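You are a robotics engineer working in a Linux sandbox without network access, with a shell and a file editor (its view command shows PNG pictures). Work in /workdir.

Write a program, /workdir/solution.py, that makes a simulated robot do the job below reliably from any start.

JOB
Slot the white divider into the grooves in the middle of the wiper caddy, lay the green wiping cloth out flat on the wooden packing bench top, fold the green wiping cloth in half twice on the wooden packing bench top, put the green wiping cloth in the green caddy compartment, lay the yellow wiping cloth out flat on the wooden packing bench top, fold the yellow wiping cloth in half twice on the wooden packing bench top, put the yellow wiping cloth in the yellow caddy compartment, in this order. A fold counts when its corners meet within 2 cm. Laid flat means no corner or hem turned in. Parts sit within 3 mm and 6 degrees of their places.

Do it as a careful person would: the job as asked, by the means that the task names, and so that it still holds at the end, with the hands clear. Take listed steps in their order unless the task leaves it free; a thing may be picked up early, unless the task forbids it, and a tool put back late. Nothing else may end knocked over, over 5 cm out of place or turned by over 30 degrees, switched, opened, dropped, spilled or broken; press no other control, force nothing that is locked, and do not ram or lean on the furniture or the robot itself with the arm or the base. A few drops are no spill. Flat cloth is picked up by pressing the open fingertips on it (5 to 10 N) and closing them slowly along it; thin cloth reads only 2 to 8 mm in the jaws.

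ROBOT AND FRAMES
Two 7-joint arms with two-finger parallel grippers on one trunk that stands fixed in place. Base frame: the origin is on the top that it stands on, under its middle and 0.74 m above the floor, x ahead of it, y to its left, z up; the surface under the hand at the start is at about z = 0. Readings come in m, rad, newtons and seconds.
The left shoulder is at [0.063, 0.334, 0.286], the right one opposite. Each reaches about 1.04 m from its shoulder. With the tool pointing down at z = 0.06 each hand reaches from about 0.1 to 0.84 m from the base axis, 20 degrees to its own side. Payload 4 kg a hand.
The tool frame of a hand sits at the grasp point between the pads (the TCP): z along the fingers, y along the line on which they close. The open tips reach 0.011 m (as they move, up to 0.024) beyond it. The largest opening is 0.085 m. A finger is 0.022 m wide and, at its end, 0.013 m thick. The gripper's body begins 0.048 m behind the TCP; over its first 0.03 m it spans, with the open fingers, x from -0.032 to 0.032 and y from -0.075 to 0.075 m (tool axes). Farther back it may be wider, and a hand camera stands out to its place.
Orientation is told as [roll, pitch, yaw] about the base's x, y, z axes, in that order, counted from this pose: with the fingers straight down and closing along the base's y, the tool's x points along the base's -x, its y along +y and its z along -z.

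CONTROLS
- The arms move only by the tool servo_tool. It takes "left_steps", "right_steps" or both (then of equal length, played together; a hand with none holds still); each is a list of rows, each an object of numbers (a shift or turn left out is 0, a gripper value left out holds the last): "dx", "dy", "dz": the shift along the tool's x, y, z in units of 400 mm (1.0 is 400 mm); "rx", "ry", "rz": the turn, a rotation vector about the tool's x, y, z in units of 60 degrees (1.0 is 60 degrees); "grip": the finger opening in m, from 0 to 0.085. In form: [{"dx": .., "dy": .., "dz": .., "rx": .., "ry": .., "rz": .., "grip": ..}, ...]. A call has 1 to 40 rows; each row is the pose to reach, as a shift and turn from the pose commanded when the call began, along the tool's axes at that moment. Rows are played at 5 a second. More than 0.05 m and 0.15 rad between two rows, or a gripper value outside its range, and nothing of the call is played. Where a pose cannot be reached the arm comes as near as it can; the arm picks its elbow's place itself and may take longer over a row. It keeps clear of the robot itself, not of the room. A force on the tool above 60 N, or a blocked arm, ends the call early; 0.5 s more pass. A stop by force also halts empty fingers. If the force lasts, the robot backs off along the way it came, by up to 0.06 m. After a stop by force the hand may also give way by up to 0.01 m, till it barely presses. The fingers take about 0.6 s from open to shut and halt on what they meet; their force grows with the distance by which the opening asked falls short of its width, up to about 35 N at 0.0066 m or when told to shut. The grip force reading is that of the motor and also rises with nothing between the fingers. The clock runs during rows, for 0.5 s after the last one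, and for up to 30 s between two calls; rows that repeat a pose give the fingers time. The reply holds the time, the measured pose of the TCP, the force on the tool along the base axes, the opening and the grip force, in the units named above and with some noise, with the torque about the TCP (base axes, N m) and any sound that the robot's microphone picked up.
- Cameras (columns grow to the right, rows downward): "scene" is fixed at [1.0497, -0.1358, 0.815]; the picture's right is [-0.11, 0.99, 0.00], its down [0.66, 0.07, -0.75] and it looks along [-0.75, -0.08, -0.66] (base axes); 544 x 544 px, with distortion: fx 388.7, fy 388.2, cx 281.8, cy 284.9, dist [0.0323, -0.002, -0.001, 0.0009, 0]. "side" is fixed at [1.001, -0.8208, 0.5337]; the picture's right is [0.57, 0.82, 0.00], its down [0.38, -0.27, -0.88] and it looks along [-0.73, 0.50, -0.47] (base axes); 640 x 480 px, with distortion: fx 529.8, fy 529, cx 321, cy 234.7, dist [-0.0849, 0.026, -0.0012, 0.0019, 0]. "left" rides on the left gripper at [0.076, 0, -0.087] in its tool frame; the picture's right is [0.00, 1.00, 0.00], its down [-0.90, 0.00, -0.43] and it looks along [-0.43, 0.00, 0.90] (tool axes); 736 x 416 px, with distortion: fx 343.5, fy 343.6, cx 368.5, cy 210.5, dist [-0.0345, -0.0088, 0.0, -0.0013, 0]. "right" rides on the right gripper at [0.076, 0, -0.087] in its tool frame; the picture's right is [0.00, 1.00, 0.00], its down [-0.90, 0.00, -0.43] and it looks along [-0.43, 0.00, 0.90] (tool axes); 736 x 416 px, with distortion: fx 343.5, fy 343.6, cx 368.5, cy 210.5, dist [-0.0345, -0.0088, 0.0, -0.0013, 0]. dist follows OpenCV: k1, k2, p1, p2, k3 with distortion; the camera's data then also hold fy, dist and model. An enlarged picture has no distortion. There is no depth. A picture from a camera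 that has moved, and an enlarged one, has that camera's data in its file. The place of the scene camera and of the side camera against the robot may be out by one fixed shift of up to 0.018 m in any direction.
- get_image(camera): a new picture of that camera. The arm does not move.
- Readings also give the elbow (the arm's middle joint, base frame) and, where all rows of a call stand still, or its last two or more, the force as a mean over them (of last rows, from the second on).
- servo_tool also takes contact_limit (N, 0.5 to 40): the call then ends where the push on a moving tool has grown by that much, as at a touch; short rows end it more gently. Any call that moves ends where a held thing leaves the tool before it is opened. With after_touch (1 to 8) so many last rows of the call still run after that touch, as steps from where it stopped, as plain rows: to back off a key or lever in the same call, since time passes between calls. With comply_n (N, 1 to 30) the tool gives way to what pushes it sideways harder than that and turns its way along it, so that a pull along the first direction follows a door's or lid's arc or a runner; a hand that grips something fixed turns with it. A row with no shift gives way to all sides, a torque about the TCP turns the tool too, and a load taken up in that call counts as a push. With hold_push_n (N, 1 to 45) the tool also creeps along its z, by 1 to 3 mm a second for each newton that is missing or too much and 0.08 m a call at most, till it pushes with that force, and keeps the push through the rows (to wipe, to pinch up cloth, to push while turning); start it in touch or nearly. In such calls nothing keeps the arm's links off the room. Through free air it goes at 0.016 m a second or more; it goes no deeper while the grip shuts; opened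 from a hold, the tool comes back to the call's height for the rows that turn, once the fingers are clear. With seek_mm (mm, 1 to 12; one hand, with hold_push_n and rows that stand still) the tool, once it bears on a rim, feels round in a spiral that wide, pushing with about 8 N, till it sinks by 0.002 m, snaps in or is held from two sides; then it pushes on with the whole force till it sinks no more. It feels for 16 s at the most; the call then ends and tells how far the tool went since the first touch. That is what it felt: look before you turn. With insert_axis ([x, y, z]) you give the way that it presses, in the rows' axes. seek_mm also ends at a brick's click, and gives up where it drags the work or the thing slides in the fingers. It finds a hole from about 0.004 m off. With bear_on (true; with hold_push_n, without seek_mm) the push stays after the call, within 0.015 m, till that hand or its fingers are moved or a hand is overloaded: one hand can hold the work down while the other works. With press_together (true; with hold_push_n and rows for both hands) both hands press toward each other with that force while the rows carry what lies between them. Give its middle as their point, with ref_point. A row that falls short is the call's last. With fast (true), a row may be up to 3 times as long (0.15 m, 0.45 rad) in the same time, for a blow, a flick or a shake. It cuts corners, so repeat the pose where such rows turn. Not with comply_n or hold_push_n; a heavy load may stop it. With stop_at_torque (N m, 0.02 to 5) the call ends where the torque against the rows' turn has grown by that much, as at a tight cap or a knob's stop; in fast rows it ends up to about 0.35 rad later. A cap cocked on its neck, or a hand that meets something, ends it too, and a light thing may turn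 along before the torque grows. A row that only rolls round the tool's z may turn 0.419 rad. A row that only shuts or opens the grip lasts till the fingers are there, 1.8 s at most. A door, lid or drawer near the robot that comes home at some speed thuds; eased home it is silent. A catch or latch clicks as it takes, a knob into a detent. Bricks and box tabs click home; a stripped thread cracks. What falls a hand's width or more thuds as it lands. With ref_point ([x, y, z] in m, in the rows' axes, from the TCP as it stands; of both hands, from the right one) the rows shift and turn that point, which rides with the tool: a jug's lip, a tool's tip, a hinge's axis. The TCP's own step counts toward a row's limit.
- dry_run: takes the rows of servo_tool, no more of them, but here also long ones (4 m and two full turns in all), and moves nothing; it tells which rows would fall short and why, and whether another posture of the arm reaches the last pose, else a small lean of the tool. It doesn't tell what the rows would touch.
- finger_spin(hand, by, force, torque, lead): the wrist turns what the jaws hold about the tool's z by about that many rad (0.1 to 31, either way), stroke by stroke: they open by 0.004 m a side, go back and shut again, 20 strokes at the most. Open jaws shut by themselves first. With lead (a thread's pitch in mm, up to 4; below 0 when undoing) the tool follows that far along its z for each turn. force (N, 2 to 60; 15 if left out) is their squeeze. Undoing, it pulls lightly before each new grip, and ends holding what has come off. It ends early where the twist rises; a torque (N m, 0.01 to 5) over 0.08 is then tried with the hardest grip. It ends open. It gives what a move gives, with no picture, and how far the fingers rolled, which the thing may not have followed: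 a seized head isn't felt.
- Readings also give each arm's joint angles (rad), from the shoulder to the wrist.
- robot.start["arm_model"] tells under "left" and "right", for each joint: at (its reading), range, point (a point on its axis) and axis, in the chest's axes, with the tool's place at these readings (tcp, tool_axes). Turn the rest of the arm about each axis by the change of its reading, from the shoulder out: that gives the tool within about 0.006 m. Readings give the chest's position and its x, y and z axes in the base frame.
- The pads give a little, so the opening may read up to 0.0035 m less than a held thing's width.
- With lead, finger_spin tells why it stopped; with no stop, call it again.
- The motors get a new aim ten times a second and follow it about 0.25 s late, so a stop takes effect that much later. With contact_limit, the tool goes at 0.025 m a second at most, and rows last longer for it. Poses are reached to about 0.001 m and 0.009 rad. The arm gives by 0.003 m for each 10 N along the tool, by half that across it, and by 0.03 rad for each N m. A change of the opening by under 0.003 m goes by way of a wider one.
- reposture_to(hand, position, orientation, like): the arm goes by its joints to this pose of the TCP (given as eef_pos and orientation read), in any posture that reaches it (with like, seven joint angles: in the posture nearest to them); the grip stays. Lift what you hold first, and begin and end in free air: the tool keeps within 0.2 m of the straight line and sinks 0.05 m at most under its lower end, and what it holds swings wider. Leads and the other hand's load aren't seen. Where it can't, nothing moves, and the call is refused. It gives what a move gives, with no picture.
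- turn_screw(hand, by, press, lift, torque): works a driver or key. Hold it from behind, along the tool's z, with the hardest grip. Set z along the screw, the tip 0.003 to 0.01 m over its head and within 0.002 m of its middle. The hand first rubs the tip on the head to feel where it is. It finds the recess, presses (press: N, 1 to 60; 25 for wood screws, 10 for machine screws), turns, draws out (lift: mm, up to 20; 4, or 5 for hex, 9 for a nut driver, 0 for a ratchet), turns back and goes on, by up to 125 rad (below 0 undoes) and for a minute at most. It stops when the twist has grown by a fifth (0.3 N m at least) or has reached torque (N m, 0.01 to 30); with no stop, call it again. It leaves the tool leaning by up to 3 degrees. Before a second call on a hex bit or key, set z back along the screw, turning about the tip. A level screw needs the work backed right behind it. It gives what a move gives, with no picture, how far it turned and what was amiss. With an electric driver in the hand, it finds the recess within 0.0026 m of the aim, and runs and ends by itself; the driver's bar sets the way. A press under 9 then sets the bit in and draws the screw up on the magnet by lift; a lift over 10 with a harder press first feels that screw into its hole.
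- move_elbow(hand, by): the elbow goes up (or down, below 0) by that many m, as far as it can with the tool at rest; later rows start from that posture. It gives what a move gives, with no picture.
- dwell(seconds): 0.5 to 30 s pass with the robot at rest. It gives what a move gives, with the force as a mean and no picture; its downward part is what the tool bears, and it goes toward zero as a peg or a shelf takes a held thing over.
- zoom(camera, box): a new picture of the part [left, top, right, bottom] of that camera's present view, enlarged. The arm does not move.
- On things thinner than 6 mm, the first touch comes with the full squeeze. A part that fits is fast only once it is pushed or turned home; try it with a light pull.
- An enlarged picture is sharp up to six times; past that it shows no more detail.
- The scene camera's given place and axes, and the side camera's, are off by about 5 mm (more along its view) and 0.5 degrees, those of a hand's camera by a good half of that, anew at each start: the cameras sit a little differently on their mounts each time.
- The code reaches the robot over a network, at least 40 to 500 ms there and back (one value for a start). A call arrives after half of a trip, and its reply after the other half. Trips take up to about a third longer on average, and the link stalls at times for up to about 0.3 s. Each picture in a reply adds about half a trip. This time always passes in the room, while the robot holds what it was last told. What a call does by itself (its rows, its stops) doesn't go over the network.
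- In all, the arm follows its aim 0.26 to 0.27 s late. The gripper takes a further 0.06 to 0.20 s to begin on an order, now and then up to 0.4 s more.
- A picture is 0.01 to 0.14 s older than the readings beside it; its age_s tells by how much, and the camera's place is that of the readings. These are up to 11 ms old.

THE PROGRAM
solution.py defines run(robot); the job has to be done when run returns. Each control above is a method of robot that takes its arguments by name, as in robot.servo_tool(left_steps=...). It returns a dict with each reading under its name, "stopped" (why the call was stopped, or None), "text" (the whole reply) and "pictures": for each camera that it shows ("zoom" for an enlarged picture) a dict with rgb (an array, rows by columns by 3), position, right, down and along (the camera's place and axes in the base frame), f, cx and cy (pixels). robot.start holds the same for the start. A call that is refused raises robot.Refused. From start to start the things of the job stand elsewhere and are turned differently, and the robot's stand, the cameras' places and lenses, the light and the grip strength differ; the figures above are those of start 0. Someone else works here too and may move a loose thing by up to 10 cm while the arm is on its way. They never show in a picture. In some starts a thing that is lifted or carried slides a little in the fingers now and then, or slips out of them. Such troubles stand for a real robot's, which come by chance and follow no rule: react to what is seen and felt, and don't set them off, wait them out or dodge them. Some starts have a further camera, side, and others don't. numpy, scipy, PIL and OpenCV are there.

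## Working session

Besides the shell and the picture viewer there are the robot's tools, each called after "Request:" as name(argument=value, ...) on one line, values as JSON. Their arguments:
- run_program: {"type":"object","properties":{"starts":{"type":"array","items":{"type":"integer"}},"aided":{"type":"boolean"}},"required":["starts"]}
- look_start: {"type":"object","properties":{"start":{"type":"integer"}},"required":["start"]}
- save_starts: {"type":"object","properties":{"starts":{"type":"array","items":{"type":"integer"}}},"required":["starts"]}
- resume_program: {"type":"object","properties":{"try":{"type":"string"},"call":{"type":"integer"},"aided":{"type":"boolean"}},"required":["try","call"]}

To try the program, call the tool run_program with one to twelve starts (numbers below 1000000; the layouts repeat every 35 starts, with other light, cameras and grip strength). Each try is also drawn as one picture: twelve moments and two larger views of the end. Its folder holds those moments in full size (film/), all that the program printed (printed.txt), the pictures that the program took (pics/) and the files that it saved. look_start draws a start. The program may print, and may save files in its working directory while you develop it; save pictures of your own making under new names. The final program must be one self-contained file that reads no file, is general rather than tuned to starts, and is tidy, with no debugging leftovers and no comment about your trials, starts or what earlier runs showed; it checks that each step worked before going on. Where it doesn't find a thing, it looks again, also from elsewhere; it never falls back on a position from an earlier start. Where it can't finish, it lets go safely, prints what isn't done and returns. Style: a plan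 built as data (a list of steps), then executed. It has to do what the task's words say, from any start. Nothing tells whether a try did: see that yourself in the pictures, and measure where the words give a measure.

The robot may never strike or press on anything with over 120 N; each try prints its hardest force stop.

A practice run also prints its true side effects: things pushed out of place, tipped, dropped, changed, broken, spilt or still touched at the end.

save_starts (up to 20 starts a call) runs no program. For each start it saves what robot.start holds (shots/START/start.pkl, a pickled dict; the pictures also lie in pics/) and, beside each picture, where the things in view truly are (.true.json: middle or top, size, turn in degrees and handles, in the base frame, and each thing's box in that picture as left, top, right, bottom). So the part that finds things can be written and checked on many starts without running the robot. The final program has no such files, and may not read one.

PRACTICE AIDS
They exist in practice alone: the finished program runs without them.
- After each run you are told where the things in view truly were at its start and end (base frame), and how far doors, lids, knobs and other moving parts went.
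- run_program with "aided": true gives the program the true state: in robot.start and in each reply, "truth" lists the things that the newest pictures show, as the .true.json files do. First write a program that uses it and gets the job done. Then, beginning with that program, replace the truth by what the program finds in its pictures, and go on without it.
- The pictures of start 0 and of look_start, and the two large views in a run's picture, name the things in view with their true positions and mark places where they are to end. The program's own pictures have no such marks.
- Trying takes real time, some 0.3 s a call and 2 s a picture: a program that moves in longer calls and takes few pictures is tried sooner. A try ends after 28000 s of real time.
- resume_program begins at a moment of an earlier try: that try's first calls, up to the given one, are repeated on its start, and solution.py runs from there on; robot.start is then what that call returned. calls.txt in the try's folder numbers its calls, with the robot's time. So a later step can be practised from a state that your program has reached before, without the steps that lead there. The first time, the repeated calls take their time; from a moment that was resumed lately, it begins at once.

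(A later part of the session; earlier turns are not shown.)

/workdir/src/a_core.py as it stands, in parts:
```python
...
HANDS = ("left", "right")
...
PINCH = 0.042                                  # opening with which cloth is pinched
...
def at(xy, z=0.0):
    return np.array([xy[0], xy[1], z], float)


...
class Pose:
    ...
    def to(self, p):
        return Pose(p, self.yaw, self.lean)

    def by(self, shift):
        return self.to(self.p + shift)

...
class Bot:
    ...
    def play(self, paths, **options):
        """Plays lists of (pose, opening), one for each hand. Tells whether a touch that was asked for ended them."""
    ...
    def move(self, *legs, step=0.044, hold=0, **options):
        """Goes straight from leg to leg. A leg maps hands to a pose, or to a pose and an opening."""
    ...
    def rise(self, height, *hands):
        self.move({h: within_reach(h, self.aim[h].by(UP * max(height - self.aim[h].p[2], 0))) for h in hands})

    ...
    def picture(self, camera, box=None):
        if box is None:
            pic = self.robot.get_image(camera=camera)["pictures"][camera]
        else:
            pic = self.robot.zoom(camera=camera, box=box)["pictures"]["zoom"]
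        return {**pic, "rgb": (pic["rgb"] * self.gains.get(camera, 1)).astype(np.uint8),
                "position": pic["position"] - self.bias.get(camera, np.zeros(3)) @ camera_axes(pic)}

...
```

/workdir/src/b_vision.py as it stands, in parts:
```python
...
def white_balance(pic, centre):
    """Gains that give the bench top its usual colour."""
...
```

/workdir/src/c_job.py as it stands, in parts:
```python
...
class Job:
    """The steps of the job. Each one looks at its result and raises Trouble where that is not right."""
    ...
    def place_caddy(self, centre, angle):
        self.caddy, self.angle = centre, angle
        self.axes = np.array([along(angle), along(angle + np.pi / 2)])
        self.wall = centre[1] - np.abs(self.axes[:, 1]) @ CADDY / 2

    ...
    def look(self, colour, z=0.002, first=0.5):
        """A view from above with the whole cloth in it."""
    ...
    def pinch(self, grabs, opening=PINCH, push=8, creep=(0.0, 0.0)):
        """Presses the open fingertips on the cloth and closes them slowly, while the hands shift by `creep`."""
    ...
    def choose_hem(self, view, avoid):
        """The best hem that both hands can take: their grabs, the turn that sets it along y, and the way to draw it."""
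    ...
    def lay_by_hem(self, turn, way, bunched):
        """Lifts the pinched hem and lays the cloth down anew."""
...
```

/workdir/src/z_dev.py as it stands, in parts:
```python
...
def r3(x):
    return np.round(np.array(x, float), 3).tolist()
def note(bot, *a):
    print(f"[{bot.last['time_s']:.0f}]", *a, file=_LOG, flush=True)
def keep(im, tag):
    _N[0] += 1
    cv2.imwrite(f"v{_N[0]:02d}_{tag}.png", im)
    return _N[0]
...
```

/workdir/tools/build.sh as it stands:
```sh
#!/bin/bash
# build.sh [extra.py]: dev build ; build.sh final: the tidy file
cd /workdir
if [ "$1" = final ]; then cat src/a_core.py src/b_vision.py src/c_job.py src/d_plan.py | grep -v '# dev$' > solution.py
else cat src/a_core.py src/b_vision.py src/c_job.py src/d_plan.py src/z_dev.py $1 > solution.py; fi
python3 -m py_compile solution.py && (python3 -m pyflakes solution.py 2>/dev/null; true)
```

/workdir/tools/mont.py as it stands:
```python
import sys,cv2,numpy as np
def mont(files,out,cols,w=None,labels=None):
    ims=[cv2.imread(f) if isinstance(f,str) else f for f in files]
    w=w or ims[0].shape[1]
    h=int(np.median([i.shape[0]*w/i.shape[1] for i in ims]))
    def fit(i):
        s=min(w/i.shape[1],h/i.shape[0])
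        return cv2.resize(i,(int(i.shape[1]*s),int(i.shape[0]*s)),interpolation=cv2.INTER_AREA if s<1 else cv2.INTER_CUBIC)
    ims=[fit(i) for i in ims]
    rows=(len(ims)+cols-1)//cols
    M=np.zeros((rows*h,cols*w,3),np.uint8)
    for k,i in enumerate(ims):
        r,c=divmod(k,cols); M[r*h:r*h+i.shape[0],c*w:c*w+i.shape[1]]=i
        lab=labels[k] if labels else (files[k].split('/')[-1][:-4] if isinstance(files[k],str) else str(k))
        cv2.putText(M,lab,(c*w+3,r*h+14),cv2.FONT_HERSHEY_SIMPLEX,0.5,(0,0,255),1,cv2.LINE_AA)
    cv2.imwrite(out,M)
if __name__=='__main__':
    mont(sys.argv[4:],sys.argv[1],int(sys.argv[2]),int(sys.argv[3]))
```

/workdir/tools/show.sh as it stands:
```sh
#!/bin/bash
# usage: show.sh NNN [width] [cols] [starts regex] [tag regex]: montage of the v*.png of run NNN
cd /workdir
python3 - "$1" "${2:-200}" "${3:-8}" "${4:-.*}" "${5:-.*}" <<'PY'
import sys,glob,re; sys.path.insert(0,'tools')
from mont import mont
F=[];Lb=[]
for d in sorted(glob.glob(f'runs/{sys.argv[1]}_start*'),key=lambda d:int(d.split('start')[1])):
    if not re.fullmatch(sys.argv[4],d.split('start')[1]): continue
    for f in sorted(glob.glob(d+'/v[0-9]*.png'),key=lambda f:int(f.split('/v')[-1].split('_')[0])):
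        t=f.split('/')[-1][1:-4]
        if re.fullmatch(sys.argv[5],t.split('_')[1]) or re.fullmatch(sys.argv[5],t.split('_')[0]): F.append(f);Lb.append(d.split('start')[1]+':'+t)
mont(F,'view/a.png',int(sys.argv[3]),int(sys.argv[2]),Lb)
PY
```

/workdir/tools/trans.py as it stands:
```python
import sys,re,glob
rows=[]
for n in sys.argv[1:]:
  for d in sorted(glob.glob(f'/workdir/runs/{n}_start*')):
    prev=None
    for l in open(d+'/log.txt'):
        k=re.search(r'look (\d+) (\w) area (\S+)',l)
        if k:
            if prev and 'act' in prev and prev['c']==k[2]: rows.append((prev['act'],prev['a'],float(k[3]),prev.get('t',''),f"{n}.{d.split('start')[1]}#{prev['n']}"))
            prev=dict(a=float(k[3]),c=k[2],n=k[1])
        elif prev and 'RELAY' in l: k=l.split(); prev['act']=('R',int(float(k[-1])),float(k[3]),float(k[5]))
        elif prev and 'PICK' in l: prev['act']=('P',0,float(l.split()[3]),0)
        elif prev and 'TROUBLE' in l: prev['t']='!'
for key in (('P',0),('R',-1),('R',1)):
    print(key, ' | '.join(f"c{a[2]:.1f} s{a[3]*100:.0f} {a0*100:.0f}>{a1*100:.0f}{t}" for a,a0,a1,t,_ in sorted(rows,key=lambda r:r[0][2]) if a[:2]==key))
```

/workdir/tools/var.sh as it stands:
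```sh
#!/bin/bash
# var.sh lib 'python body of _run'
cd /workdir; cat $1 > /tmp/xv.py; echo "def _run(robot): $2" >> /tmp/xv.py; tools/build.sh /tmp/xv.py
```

View /workdir/view/a.png

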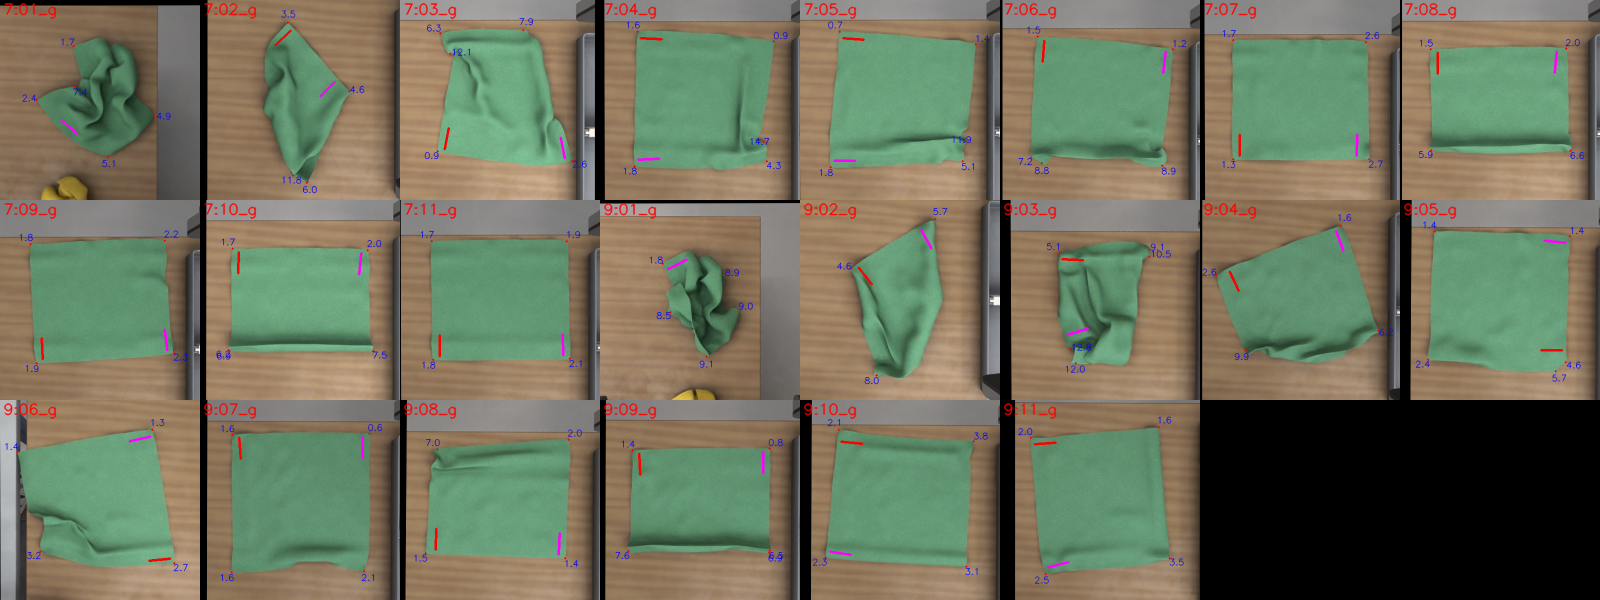

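```bash
cd /workdir; ls runs | tr '\n' ' '; ls exp; cat /tmp/xlib.py /tmp/xa.py /tmp/xb.py; sed -n '/def draw_in/,/def let_go/p' old/src_1445/c_job.py
```

```text
003_start0 004_start0 005_start1 005_start10 005_start11 005_start12 005_start2 005_start3 005_start4 005_start5 005_start6 005_start7 005_start8 005_start9 006_start1 006_start12 006_start2 006_start8 007_start1 007_start3 007_start6 007_start7 008_start1 009_start1 010_start1 011_start1 012_start1 012_start2 012_start3 012_start8 013_start1 014_start1 015_start1 016_start1 017_start1 018_start1 019_start1 020_start0 020_start13 020_start14 020_start17 020_start2 020_start4 020_start8 020_start9 021_start0 021_start2 021_start4 021_start8 022_start1 022_start10 022_start11 022_start12 022_start13 022_start14 022_start3 022_start5 022_start6 022_start7 022_start8 022_start9 023_start1 023_start2 023_start3 023_start8 024_start1 024_start2 024_start3 024_start8 025_start8 026_start8 027_start8 028_start1 028_start14 028_start2 028_start3 029_start23 029_start4 029_start5 029_start6 030_start5 031_start5 032_start101 032_start102 032_start103 032_start104 032_start105 032_start106 032_start107 032_start108 032_start14 032_start23 032_start5 032_start8 033_start14 033_start2 033_start3 033_start6 034_start8 035_start8 036_start8 037_start8 038_start8 039_start8 040_start8 041_start8 042_start8 043_start10 043_start7 043_start8 043_start9 sub.py
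x3.py
xa.py
xlib.py
def setup(robot, caddy=(0.345, 0.315), work=(0.4, 0.04), side=-1, edge=0.56):
    job = Job(robot); job.place_caddy(np.array(caddy), 0.0); job.edge = edge; job.work = np.array(work); job.side = side
    job.half = {"green": 1, "yellow": -1}
    for h in HANDS:
        job.bot.gains[h] = white_balance(job.bot.picture(h), job.bot.aim[h].p[:2] * (0.8, 0.5))
    job.where["green"] = job.work
    return job
def clasp(job, hand, rim, inward, depth=0.026, opening=0.042, tilt=0.12, push=8):
    bot = job.bot
    spot = rim + inward * (depth - opening / 2)
    g = Pose(at(spot, 0.002), jaw_yaw(hand, spot, heading(inward), np.pi + 0.01), inward * tilt)
    bot.move({h: job.parked(h) for h in HANDS} | {hand: (g.by(0.1 * UP), opening)}, {hand: g.by(0.03 * UP)}, {hand: g.by(0.012 * UP)})
    bot.play({hand: [(g.by(0.006 * UP), opening)] * 6}, hold_push_n=push)
    a = bot.aim[hand]; note(bot, "pressed", r3(a.p))
    snap(bot, "pressed", [*rim, 0.01], 0.07, cam=CAM)
    gaps = np.r_[np.linspace(opening, 0, 9)[1:], 0]
    bot.play({hand: [(Pose(a.p + at(inward * (opening - max(gap, 0.008)) / 2), a.yaw, a.lean), gap) for gap in gaps]}, hold_push_n=push)
    bot.move({hand: (bot.aim[hand], 0)}, hold=1)
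    note(bot, "clasp", depth, opening, tilt, r3(bot.aim[hand].p), bot.gap(hand))
    snap(bot, "shut", [*rim, 0.01], 0.07, cam=CAM)
def trial(job, **k):
    bot = job.bot
    centre, (u, v), size = job.view.box()
    clasp(job, "left", centre - u * size[0] / 2, u, **k)
    held = job.held("left"); p = held["left"].p[:2]
    job.carry(held, (*p, 0.02), (*(p + 0.04 * u), 0.08), (*(p + 0.08 * u), 0.14, -heading(u)), step=0.025, hold=1)
    snap(bot, "hang", [*(p + 0.08 * u), 0.08], 0.1, cam=CAM)
    job.draw_in(job.held("left"), 0.112, 0.035, 0.012)
    job.drop(-along(0), "left")
    job.where["green"] = np.array([job.edge - 0.1, job.work[1]])
    job.look("green", 0.007)
CAM = "side"
def setup(robot, caddy=(0.345, 0.315), work=(0.4, 0.04), side=-1, edge=0.56):
    job = Job(robot); job.place_caddy(np.array(caddy), 0.0); job.edge = edge; job.work = np.array(work); job.side = side
    job.half = {"green": 1, "yellow": -1}
    for h in HANDS:
        job.bot.gains[h] = white_balance(job.bot.picture(h), job.bot.aim[h].p[:2] * (0.8, 0.5))
    job.where["green"] = job.work
    return job
def clasp(job, hand, rim, inward, depth=0.026, opening=0.042, tilt=0.12, push=8):
    bot = job.bot
    spot = rim + inward * (depth - opening / 2)
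    g = Pose(at(spot, 0.002), jaw_yaw(hand, spot, heading(inward), np.pi + 0.01), inward * tilt)
    bot.move({h: job.parked(h) for h in HANDS} | {hand: (g.by(0.1 * UP), opening)}, {hand: g.by(0.03 * UP)}, {hand: g.by(0.012 * UP)})
    bot.play({hand: [(g.by(0.006 * UP), opening)] * 6}, hold_push_n=push)
    a = bot.aim[hand]; note(bot, "pressed", r3(a.p))
    snap(bot, "pressed", [*rim, 0.01], 0.07, cam=CAM)
    gaps = np.r_[np.linspace(opening, 0, 9)[1:], 0]
    bot.play({hand: [(Pose(a.p + at(inward * (opening - max(gap, 0.008)) / 2), a.yaw, a.lean), gap) for gap in gaps]}, hold_push_n=push)
    bot.move({hand: (bot.aim[hand], 0)}, hold=1)
    note(bot, "clasp", depth, opening, tilt, r3(bot.aim[hand].p), bot.gap(hand))
    snap(bot, "shut", [*rim, 0.01], 0.07, cam=CAM)
def trial(job, **k):
    bot = job.bot
    centre, (u, v), size = job.view.box()
    clasp(job, "left", centre - u * size[0] / 2, u, **k)
    held = job.held("left"); p = held["left"].p[:2]
    job.carry(held, (*p, 0.02), (*(p + 0.04 * u), 0.08), (*(p + 0.08 * u), 0.14, -heading(u)), step=0.025, hold=1)
    snap(bot, "hang", [*(p + 0.08 * u), 0.08], 0.1, cam=CAM)
    job.draw_in(job.held("left"), 0.112, 0.035, 0.012)
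    job.drop(-along(0), "left")
    job.where["green"] = np.array([job.edge - 0.1, job.work[1]])
    job.look("green", 0.007)
CAM = "side"
def press_pinch(job, hand, spot, closing, opening, push, rows=8):
    bot = job.bot
    g = job.pinch_pose(hand, spot, closing, np.pi)
    ab = lambda z: g.by(z * UP + g.R[:, 2] * shortfall(opening))
    bot.move({"right": job.parked("right"), hand: (ab(0.1), opening)}, *({hand: ab(z)} for z in (0.04, 0.02, 0.008)))
    bot.play({hand: [(ab(0.004), opening)] * 6}, hold_push_n=push)
    z = bot.aim[hand].p[2]
    gaps = np.r_[np.linspace(opening, 0, rows + 1)[1:], 0]
    bot.play({hand: [(bot.aim[hand], gap) for gap in gaps]}, hold_push_n=push)
    bot.move({hand: (bot.aim[hand], 0)}, hold=1)
    note(bot, "pp", opening, push, round(z, 4), round(bot.aim[hand].p[2], 4), bot.gap(hand))
def second(robot, opening=0.042, push=8, du=0.0, dv=0.0, rows=8):
    job = setup(robot); bot = job.bot
    job.where["green"] = np.array([0.46, 0.04])
    centre, (u, v), size = job.look("green", 0.003).box()
    press_pinch(job, "left", centre + du * u + dv * v, v, opening, push, rows)
    held = job.held("left"); m = held["left"].p[:2]
    job.carry(held, (*m, 0.06), step=0.025, hold=1)
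    snap(bot, "lift", [*m, 0.03], 0.11, cam="scene")
    job.carry(held, (*m, 0.1), (*m, 0.14, -np.pi / 2 - heading(u)), step=0.025)
    snap(bot, "hang", [*m, 0.08], 0.11, cam="scene")
    job.draw_in(job.held("left"), (SIDE - opening) / 2, 0.035, 0.012)
    job.drop(-along(0), "left")
    job.look("green", 0.007)
    return job
def probe(robot, *variants):
    job = setup(robot); bot = job.bot
    job.where["green"] = np.array([0.46, 0.04])
    centre, (u, v), size = job.look("green", 0.003).box()
    for opening, push, du, dv, rows in variants:
        press_pinch(job, "left", centre + du * u + dv * v, v, opening, push, rows)
        a = bot.aim["left"]
        try: bot.move({"left": a.by(0.045 * UP)}, step=0.025, hold=1)
        except Trouble: pass
        snap(bot, f"o{opening * 1000:.0f}p{push}u{du * 1000:.0f}", [*a.p[:2] + (0.04, 0), 0.02], 0.08, cam="side")
        bot.move({"left": a.by(0.004 * UP)}, step=0.025)
        bot.play({"left": [(bot.aim["left"], gap) for gap in np.r_[0, 0, np.linspace(0.01, opening + 0.012, 7)]]}, hold_push_n=4)
        bot.rise(0.06, "left")
def finish(job, u):
    bot = job.bot
    held = job.held("left"); m = held["left"].p[:2]
    job.carry(held, (*m, 0.1), (*m, 0.14, -np.pi / 2 - heading(u)), step=0.025)
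    snap(bot, "hang", [*m, 0.08], 0.11, cam="scene")
    job.draw_in(job.held("left"), 0.116, 0.035, 0.012)
    job.drop(-along(0), "left")
    job.look("green", 0.007)
def ridge(robot, lift=0.03, opening=0.045, z=0.003, first=0.042):
    job = setup(robot); bot = job.bot
    job.where["green"] = np.array([0.46, 0.04])
    centre, (u, v), size = job.look("green", 0.003).box()
    press_pinch(job, "left", centre - u * (size[0] / 2 - 0.012), v, first, 8)
    a = bot.aim["left"]
    snap(bot, "gather", [*centre, 0.02], 0.1, cam="side")
    bot.move({"left": a.by(lift * UP)}, {"left": a.by(0.006 * UP)}, step=0.02)
    bot.grip(opening, "left")
    bot.move({"left": a.to(at(centre, 0.008))}, {"left": a.to(at(centre, z - shortfall(opening)))}, step=0.02)
    snap(bot, "astride", [*centre, 0.02], 0.1, cam="side")
    bot.play({"left": [(a.to(at(centre, z - shortfall(g))), g) for g in np.r_[np.linspace(opening, 0, 7)[1:], 0, 0]]})
    note(bot, "gap", bot.gap("left"), bot.last["left_ft_force"])
    snap(bot, "shut", [*centre, 0.02], 0.1, cam="side")
    finish(job, u)
    return job
def setup(robot, caddy=(0.345, 0.315), work=(0.4, 0.04), side=-1, edge=0.56):
    job = Job(robot); job.place_caddy(np.array(caddy), 0.0); job.edge = edge; job.work = np.array(work); job.side = side
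    job.half = {"green": 1, "yellow": -1}
    for h in HANDS:
        job.bot.gains[h] = white_balance(job.bot.picture(h), job.bot.aim[h].p[:2] * (0.8, 0.5))
    job.where["green"] = job.work
    return job
def clasp(job, hand, rim, inward, depth=0.026, opening=0.042, tilt=0.12, push=8):
    bot = job.bot
    spot = rim + inward * (depth - opening / 2)
    g = Pose(at(spot, 0.002), jaw_yaw(hand, spot, heading(inward), np.pi + 0.01), inward * tilt)
    bot.move({h: job.parked(h) for h in HANDS} | {hand: (g.by(0.1 * UP), opening)}, {hand: g.by(0.03 * UP)}, {hand: g.by(0.012 * UP)})
    bot.play({hand: [(g.by(0.006 * UP), opening)] * 6}, hold_push_n=push)
    a = bot.aim[hand]; note(bot, "pressed", r3(a.p))
    snap(bot, "pressed", [*rim, 0.01], 0.07, cam=CAM)
    gaps = np.r_[np.linspace(opening, 0, 9)[1:], 0]
    bot.play({hand: [(Pose(a.p + at(inward * (opening - max(gap, 0.008)) / 2), a.yaw, a.lean), gap) for gap in gaps]}, hold_push_n=push)
    bot.move({hand: (bot.aim[hand], 0)}, hold=1)
    note(bot, "clasp", depth, opening, tilt, r3(bot.aim[hand].p), bot.gap(hand))
    snap(bot, "shut", [*rim, 0.01], 0.07, cam=CAM)
def trial(job, **k):
    bot = job.bot
    centre, (u, v), size = job.view.box()
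    clasp(job, "left", centre - u * size[0] / 2, u, **k)
    held = job.held("left"); p = held["left"].p[:2]
    job.carry(held, (*p, 0.02), (*(p + 0.04 * u), 0.08), (*(p + 0.08 * u), 0.14, -heading(u)), step=0.025, hold=1)
    snap(bot, "hang", [*(p + 0.08 * u), 0.08], 0.1, cam=CAM)
    job.draw_in(job.held("left"), 0.112, 0.035, 0.012)
    job.drop(-along(0), "left")
    job.where["green"] = np.array([job.edge - 0.1, job.work[1]])
    job.look("green", 0.007)
CAM = "side"
def go(robot):
    job = setup(robot); job.where["green"] = np.array([0.46, 0.04]); job.flat_size = np.array([0.274, 0.274]); job.look("green", 0.003)
    job.find_caddy_again = lambda: None
    try: job.fold_again("green")
    except Trouble as t: note(job.bot, t)
    job.stow("green")
    def draw_in(self, held, length, low=0.024):
        """Hangs the cloth beyond the bench's front edge and draws it in over it, which opens out its corners."""
        x, y, end = self.edge + 0.035, self.work[1], self.edge - 0.03 - length
        top = max(pose.p[2] for pose in held.values())
        self.carry(held, (x, y, top), step=0.04, hold=2)
        self.carry(held, (x, y, 0.8 * length - 0.01), (x + 0.35 * (end - x), y, 0.45 * length), (x + 0.75 * (end - x), y, low + 0.016),
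                   (end, y, low), step=0.027, hold=1)

    def draw_out(self, held):
        """Lays the hanging cloth down from the back of the work place to its front."""
        end = self.edge - 0.065
        self.carry(held, (end - 0.3, self.work[1], 0.28), step=0.04, hold=2)
        path = ((0.3, 0.26), (0.22, 0.23), (0.12, 0.125), (0.03, 0.045), (0, 0.03))
        self.carry(held, *((end - back, self.work[1], z) for back, z in path), step=0.027, hold=1)

    def smooth_out(self, way, *hands):
        """Lets go at the bench: the margin is laid down ahead, and the opening fingers smooth the pinched crest out."""
        bot = self.bot
        bot.move(*({h: bot.aim[h].to(at(bot.aim[h].p[:2] - way * back, z)) for h in hands} for back, z in ((0.006, 0.014), (0.014, 0.005))))
        strokes = [(0, 0)] * 3 + [(gap, gap / 2) for gap in np.linspace(0.007, PINCH, 6)] + [(PINCH, 0.031), (PINCH, 0.042), (PINCH, 0.053)]
        bot.play({h: [(bot.aim[h].by(at(way * shift)), gap) for gap, shift in strokes] for h in hands}, hold_push_n=4)
        bot.rise(0.12, *hands)

    def drop(self, way, *hands):
        """Opens the fingers just above the bench and draws them off the cloth."""
        bot = self.bot
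        bot.grip(0.035, *hands)
        bot.move(*({h: within_reach(h, bot.aim[h].by(at(way * 0.015, z))) for h in hands} for z in (0.02, 0.12)))

    def let_go(self):
```

```bash
cd /workdir; for r in 036 037 038 039 040 041 042; do for d in runs/${r}_*; do echo == $d; ls $d | tr '\n' ' '; echo; cut -c1-230 $d/log.txt | tail -12; done; done
```

```text
== runs/036_start8
calls.txt film.png log.txt printed.txt solution.py v01_g.png v02_lift.png v03_hang.png v04_g.png 
[141] look 1 g area 0.507 at [0.466, 0.041] flaws [1.9, 3.1, 7.4, 8.0] hems [6.7] box [0.141, 0.282] misfit [0.017, 0.018] relief 0.39
[157] pp 0.042 14 0.0 0.0022 0.0068
[174] look 4 g area 0.315 at [0.484, 0.05] flaws [0.7, 2.6, 3.7, 6.4] hems [] box [0.157, 0.202] misfit [0.059, 0.082] relief 0.31
== runs/037_start8
calls.txt film.png log.txt printed.txt solution.py v01_g.png v02_o42p5u0.png v03_o42p8u0.png v04_o42p3u0.png v05_o60p5u0.png v06_o42p5u-35.png v07_o42p8u-35.png 
[141] look 1 g area 0.506 at [0.467, 0.041] flaws [1.8, 3.1, 7.3, 8.3] hems [6.5] box [0.141, 0.281] misfit [0.016, 0.017] relief 0.39
[152] pp 0.042 5 0.0003 0.0023 0.0022
[172] pp 0.042 8 0.0006 0.0033 0.0064
[173]   !left p=[0.464, -0.017, 0.046] miss=0.003 0.00 f=[0.3, -0.3, 0.1] gap=0.0003 q=[0.62, 0.79, -0.16, 1.5, 0.14, 0.86, -0.79] stopped in row 3 (left hand): the held thing left the tool; the commanded pose is now the measured 
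[191] pp 0.042 3 0.001 0.0029 0.0059
[207] pp 0.06 5 -0.0034 0.0022 0.0033
[225] pp 0.042 5 0.0002 0.0021 0.0019
[249] pp 0.042 8 0.0002 0.0022 0.0047
== runs/038_start8
calls.txt film film.png log.txt pics printed.txt solution.py v01_g.png v02_gather.png v03_astride.png v04_shut.png v05_hang.png v06_g.png 
[141] look 1 g area 0.506 at [0.466, 0.041] flaws [1.7, 3.1, 7.3, 8.4] hems [6.5] box [0.141, 0.281] misfit [0.016, 0.017] relief 0.40
[152] pp 0.042 8 0.0 0.0023 0.0071
[164] gap 0.0079 [0.8, -1.0, 2.9]
[180] look 6 g area 0.291 at [0.485, 0.041] flaws [1.1, 3.7, 3.8, 3.9] hems [6.7] box [0.179, 0.139] misfit [0.028, 0.031] relief 0.50
== runs/039_start8
calls.txt film film.png log.txt pics printed.txt solution.py v01_g.png v02_lift.png v03_hang.png v04_g.png 
[141] look 1 g area 0.506 at [0.467, 0.041] flaws [1.9, 3.1, 7.4, 8.3] hems [6.6] box [0.141, 0.282] misfit [0.016, 0.017] relief 0.40
[157] pp 0.075 6 -0.0076 0.002 0.0032
[174] look 4 g area 0.252 at [0.471, 0.039] flaws [1.0, 3.7, 6.2, 7.1] hems [9.1] box [0.146, 0.134] misfit [0.011, 0.01] relief 0.45
== runs/040_start8
calls.txt film film.png log.txt pics printed.txt solution.py v01_g.png v02_lift.png v03_hang.png v04_g.png 
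[141] look 1 g area 0.506 at [0.467, 0.041] flaws [1.9, 3.1, 7.4, 8.3] hems [6.6] box [0.141, 0.282] misfit [0.016, 0.017] relief 0.40
[152] pp 0.06 6 -0.0032 0.0021 0.0037
[170] look 4 g area 0.263 at [0.464, 0.04] flaws [2.3, 2.7, 2.8, 6.1] hems [7.6] box [0.151, 0.133] misfit [0.01, 0.013] relief 0.21
== runs/041_start8
calls.txt film film.png log.txt pics printed.txt solution.py v01_g.png v02_hang.png v03_g.png v04_folded.png v05_g.png v06_stow.png v07_g.png v08_stowed.png 
[141] look 1 g area 0.506 at [0.467, 0.041] flaws [1.9, 3.1, 7.4, 8.3] hems [6.6] box [0.141, 0.282] misfit [0.016, 0.017] relief 0.40
[157] pinch [('l', [0.514, 0.039, 0.005], [-0.24, 0.007], 0.0108), ('r', [0.414, 0.046, 0.005], [0.24, -0.007], 0.0073)]
[174] look 3 g area 0.244 at [0.461, 0.037] flaws [3.0, 3.3, 6.3, 7.3] hems [11.6] box [0.14, 0.135] misfit [0.013, 0.018] relief 0.64
[174] FOLD extra [0.003, -0.002]
[184] settle left [0.1, 0.1, 0.6, 2.1, -0.3, 1.1, 2.2] [-0.4, 0.1, 0.0, 2.1, 0.0, 1.0, 2.1] [-0.5, 0.1, -0.1, 2.1, -0.2, 1.1, 2.1]
[184] caddy [0.344, 0.315] -0.005
[189] look 5 g area 0.243 at [0.461, 0.037] flaws [3.0, 3.2, 6.4, 7.3] hems [11.7] box [0.141, 0.135] misfit [0.013, 0.018] relief 0.61
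[199] pinch [('l', [0.414, 0.04, 0.002], [0.119, -0.015], 0.0061)]
[212] look 7 g area 0.345 at [0.426, 0.287] flaws [3.4, 5.0, 5.5, 6.4] hems [12.8] box [0.194, 0.151] misfit [0.031, 0.043] relief 0.34
[212] STOW off [-0.013, -0.028] [0.016, 0.054]
== runs/042_start8
calls.txt film film.png log.txt pics printed.txt solution.py v01_g.png v02_hang.png v03_g.png v04_folded.png v05_g.png v06_clasp.png v07_stow.png v08_g.png v09_stowed.png 
[141] look 1 g area 0.506 at [0.467, 0.041] flaws [1.9, 3.0, 7.3, 8.4] hems [6.6] box [0.141, 0.282] misfit [0.016, 0.017] relief 0.40
[157] pinch [('l', [0.514, 0.04, 0.005], [-0.26, 0.008], 0.0112), ('r', [0.42, 0.047, 0.005], [0.26, -0.008], 0.0062)]
[173] look 3 g area 0.274 at [0.468, 0.019] flaws [3.3, 3.4, 4.1, 6.5] hems [] box [0.167, 0.14] misfit [0.033, 0.039] relief 0.42
[173] FOLD extra [0.03, 0.003]
[173] the corners do not meet
[174] look 5 g area 0.274 at [0.468, 0.019] flaws [3.3, 3.6, 4.2, 6.8] hems [] box [0.167, 0.14] misfit [0.033, 0.039] relief 0.44
[185] pinch [('l', [0.438, 0.022, 0.003], [0.079, -0.012], 0.006)]
[199] look 8 g area 0.269 at [0.437, 0.3] flaws [5.1, 5.5, 8.8, 12.1] hems [] box [0.147, 0.154] misfit [0.026, 0.03] relief 0.37
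[199] STOW off [-0.003, -0.015] [0.007, -0.013]
```

```bash
cd /workdir; python3 - <<'E'
import sys,glob; sys.path.insert(0,'tools')
from mont import mont
F=[]
for r in ('037','038','039','040'):
    F+=sorted(glob.glob(f'runs/{r}_start8/v0[2-9]*.png'))
mont(F,'view/a.png',6,266,[f[5:8]+f.split('/')[-1][3:-4] for f in F])
E
cp view/a.png view/b.png; tools/show.sh 028 200 8 '1|2|3' 'g'; python3 tools/trans.py 028 029 033 043 | cut -c1-200 | head -90
```

```text
('P', 0) c1.3 s0 22>43 | c1.4 s0 44>32 | c1.6 s0 34>31 | c1.6 s0 35>22 | c1.7 s0 29>32 | c1.8 s0 30>24 | c1.8 s0 32>53 | c1.8 s0 42>42 | c1.8 s0 27>39 | c1.9 s0 25>48 | c2.0 s0 46>58 | c2.1 s0 26>27! 
('R', -1) c1.3 s27 96>101 | c1.4 s27 95>97 | c1.4 s26 98>97 | c1.5 s27 82>76 | c2.0 s27 94>43! | c2.1 s27 78>71! | c2.1 s26 99>100 | c2.1 s28 94>98 | c2.2 s23 95>99 | c2.3 s27 91>99 | c2.4 s27 99>91 |
('R', 1) c2.5 s27 97>98 | c2.6 s27 76>92 | c2.7 s27 98>82 | c2.8 s27 95>91 | c2.9 s27 97>95! | c3.0 s27 83>102 | c3.1 s27 88>94 | c3.1 s27 91>91 | c3.2 s27 85>86 | c3.2 s26 88>92 | c3.3 s27 82>95 | c3
```

View /workdir/view/b.png

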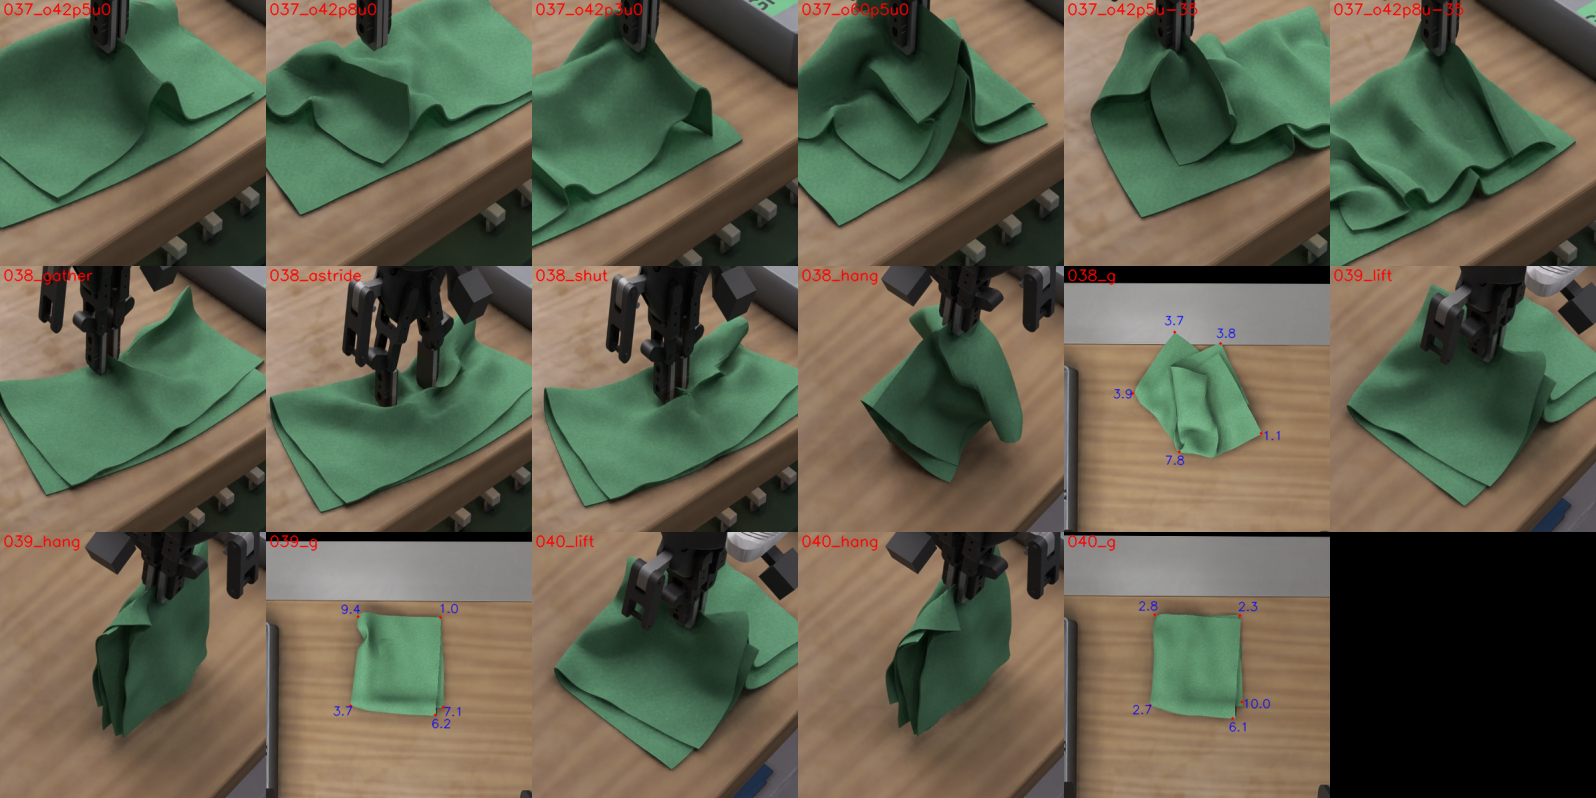

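View /workdir/view/a.png

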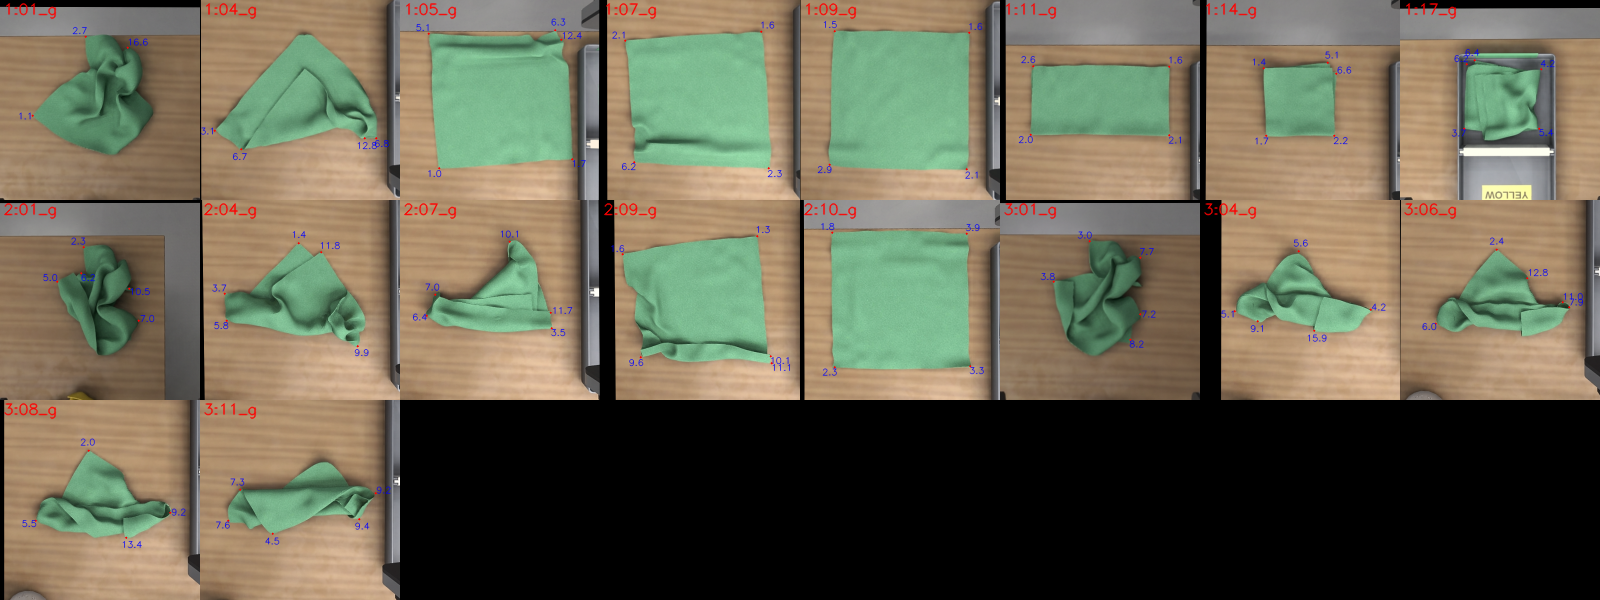

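```bash
cd /workdir; python3 tools/brief.py 043 7 | cut -c1-220 | head -40; grep -h "pinch \[('l'" runs/043_start*/log.txt | grep -v "'r'" | cut -c1-150; cat /tmp/sub.py
cat > /tmp/xr.py <<'E'
def setup(robot, caddy=(0.345, 0.315), work=(0.4, 0.04), side=-1, edge=0.552):
    job = Job(robot); job.place_caddy(np.array(caddy), 0.0); job.edge = edge; job.work = np.array(work); job.side = side
    job.half = {"green": 1, "yellow": -1}
    for h in HANDS:
        job.bot.gains[h] = white_balance(job.bot.picture(h), job.bot.aim[h].p[:2] * (0.8, 0.5))
    job.where["green"] = job.work
    return job
def peek(bot, tag, hands=HANDS):
    for h in hands:
        keep(cv2.resize(bot.picture(h, [218, 116, 518, 416])["rgb"][..., ::-1], (400, 400)), tag + h[0])
def smooth_watch(self, way, *hands):
    bot = self.bot
    peek(bot, "drag")
    bot.move(*({h: bot.aim[h].to(at(bot.aim[h].p[:2] - way * back, z)) for h in hands} for back, z in ((0.004, 0.014), (0.01, 0.005))))
    peek(bot, "down")
    bot.play({h: [(bot.aim[h].by(at(way * shift)), gap) for gap, shift in [(0, 0)] * 3 + [(0, 0.007), (0, 0.014)]] for h in hands}, hold_push_n=4)
    note(bot, [r3(bot.aim[h].p) for h in hands], [bot.last[h + "_ft_force"] for h in hands])
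    strokes = [(gap, gap / 2) for gap in np.linspace(0.007, PINCH + 0.002, 7)]
    bot.play({h: [(bot.aim[h].by(at(way * shift)), gap) for gap, shift in strokes + strokes[-1:]] for h in hands}, hold_push_n=4)
    note(bot, [r3(bot.aim[h].p) for h in hands], [bot.last[h + "_ft_force"] for h in hands])
    peek(bot, "open")
    bot.rise(0.12, *hands)
def rounds(job, n, colour="green"):
    for _ in range(n):
        view = job.look(colour)
        hem = job.choose_hem(view, [])
        job.pinch(hem[0]); job.where[colour] = job.work
        peek(job.bot, "pinch")
        job.lay_by_hem(*hem[1:], bunched=False)
    job.look(colour)
E
tools/var.sh /tmp/xr.py 'Job.smooth_out = smooth_watch; rounds(setup(robot), 3)'
```

```text
== 7 in 0.016 seated [-0.0008,-0.001,0.0005,-0.0007]
82 #1g a0.42 PICK flaw 1.784 right g2.4
124 #2g a0.42 R c8.0 s0.17 t0.8 w1 g5.8/1.9
168 #3g a0.75 R c2.8 s0.26 t0.1 w-1 g2.3/2.4
212 #4g a0.93 271,266 m20,20 r0.41 R c3.2 s0.27 t1.6 w-1 g2.3/2.0
249 #5g a0.93 264,272 m27,26 r0.54 R c2.5 s0.27 t1.6 w-1 g2.5/2.2
284 #6g a0.85 242,271 m11,10 r0.33 R c3.2 s0.27 t0.1 w1 g2.4/2.2
318 #7g a0.86 239,271 m4,5 r0.10 R c2.7 s0.26 t-0.0 w-1 g2.6/5.4
357 #8g a0.77 212,274 m6,7 r0.40 R c3.8 s0.27 t-0.0 w1 g2.5/6.0
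400 #9g a0.86 237,272 m7,7 r0.14 R c2.7 s0.28 t-0.1 w-1 g2.6/2.5
434 #10g a0.76 207,274 m7,5 r0.43 R c3.9 s0.27 t0.0 w1 g2.2/2.5
471 #11g a0.87 239,274 m3,4 r0.09 R c2.2 s0.27 t-0.0 w-1 g2.3/2.6 FAILED the green cloth would not lie flat
[330] pinch [('l', [0.455, 0.192, 0.002], [-0.0, 0.0], 0.0119)]
[318] pinch [('l', [0.464, 0.039, 0.002], [-0.0, 0.0], 0.0081)]
[360] pinch [('l', [0.444, 0.043, 0.004], [0.08, 0.0], 0.0073)]
[393] pinch [('l', [0.074, -0.13, 0.002], [0.0, -0.0], 0.0061)]
[725] pinch [('l', [0.46, 0.041, 0.003], [-0.0, 0.0], 0.0063)]
def sub(f,a,b,n=1):
    s=open(f).read()
    assert s.count(a)>=1,(f,a)
    assert n==0 or s.count(a)==n,(f,a,s.count(a))
    open(f,'w').write(s.replace(a,b))
def between(f,a,b,new):
    s=open(f).read(); i=s.index(a); j=s.index(b,i) if b else len(s)
    open(f,'w').write(s[:i]+new+s[j:])
A,B,C,D,Z=[f'/workdir/src/{x}.py' for x in('a_core','b_vision','c_job','d_plan','z_dev')]
```

Request:
resume_program(try="024_start8", call=27, aided=true)

```text
start 8: the program ran to its end; ended at 179 s after 67 calls; force stops 0; side effects: none; picture: runs/044_start8/film.png
truly, at the start (base frame, m): white divider middle [0.415, 0.525, 0.018], turned 48.0 degrees; green wiping cloth middle [0.404, -0.317, 0.016]; wooden packing bench top top [0.17, 0.175, 0.0], turned -90.0 degrees; green caddy compartment top [0.44, 0.315, 0.004], turned 90.0 degrees; yellow wiping cloth middle [0.132, -0.185, 0.021]; yellow caddy compartment top [0.25, 0.315, 0.004], turned 90.0 degrees; wiper caddy middle [0.345, 0.315, 0.02], turned 90.0 degrees
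truly, at the end (base frame, m): white divider middle [0.415, 0.525, 0.018], turned 48.0 degrees; green wiping cloth middle [0.417, 0.046, 0.002]; wooden packing bench top top [0.17, 0.175, 0.0], turned -90.0 degrees; green caddy compartment top [0.44, 0.315, 0.004], turned 90.0 degrees; yellow wiping cloth middle [0.132, -0.185, 0.021]; yellow caddy compartment top [0.25, 0.315, 0.004], turned 90.0 degrees; wiper caddy middle [0.345, 0.315, 0.02], turned 90.0 degrees
```

```bash
cd /workdir; cut -c1-250 runs/044_start8/log.txt; tools/show.sh 044 200 9
```

```text
[74] look 1 g area 0.915 at [0.354, 0.018] flaws [1.1, 1.3, 2.4, 8.9] hems [2.1] box [0.272, 0.268] misfit [0.039, 0.056] relief 0.13
[74] RELAY cost 2.928 span 0.263 turn 1.55 way -1.0
[89] pinch [('l', [0.462, 0.124, 0.002], [0.0, -0.0], 0.0066), ('r', [0.22, 0.118, 0.002], [0.0, -0.0], 0.0025)]
[102] [[0.32, 0.16, 0.003], [0.322, -0.083, 0.002]] [[0.9, 0.2, 3.4], [1.1, -0.1, 2.8]]
[104] [[0.297, 0.16, 0.001], [0.299, -0.083, 0.001]] [[0.1, 0.3, 0.1], [0.3, 1.0, 0.0]]
[109] look 10 g area 0.986 at [0.408, 0.042] flaws [0.8, 1.6, 2.0, 2.1] hems [1.9] box [0.271, 0.273] misfit [0.006, 0.006] relief 0.07
[109] RELAY cost 2.054 span 0.27 turn 1.54 way -1.0
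[125] pinch [('l', [0.532, 0.15, 0.002], [0.0, 0.0], 0.0056), ('r', [0.29, 0.147, 0.002], [0.0, 0.0], 0.0063)]
[139] [[0.326, 0.162, 0.005], [0.318, -0.081, 0.003]] [[1.2, -1.6, 3.3], [1.2, 0.7, 3.5]]
[141] [[0.304, 0.163, 0.004], [0.294, -0.083, 0.001]] [[-0.2, 0.1, -0.5], [0.2, -0.3, 0.9]]
[146] look 19 g area 0.931 at [0.412, 0.033] flaws [1.3, 1.5, 3.5, 6.5] hems [2.3] box [0.26, 0.272] misfit [0.012, 0.009] relief 0.48
[146] RELAY cost 3.093 span 0.273 turn 0.014 way 1.0
[157] pinch [('l', [0.514, 0.153, 0.002], [0.0, -0.0], 0.0024), ('r', [0.51, -0.091, 0.002], [-0.0, -0.0], 0.0026)]
[171] [[0.502, 0.161, 0.002], [0.495, -0.081, 0.002]] [[-1.4, 0.1, 4.4], [-1.0, -0.9, 3.9]]
[174] [[0.524, 0.163, -0.0], [0.517, -0.081, -0.001]] [[-0.4, -0.8, 3.6], [-0.9, -0.3, 2.0]]
[178] look 28 g area 0.909 at [0.426, 0.047] flaws [0.9, 1.5, 1.9, 2.9] hems [2.2] box [0.253, 0.273] misfit [0.013, 0.015] relief 0.16
```

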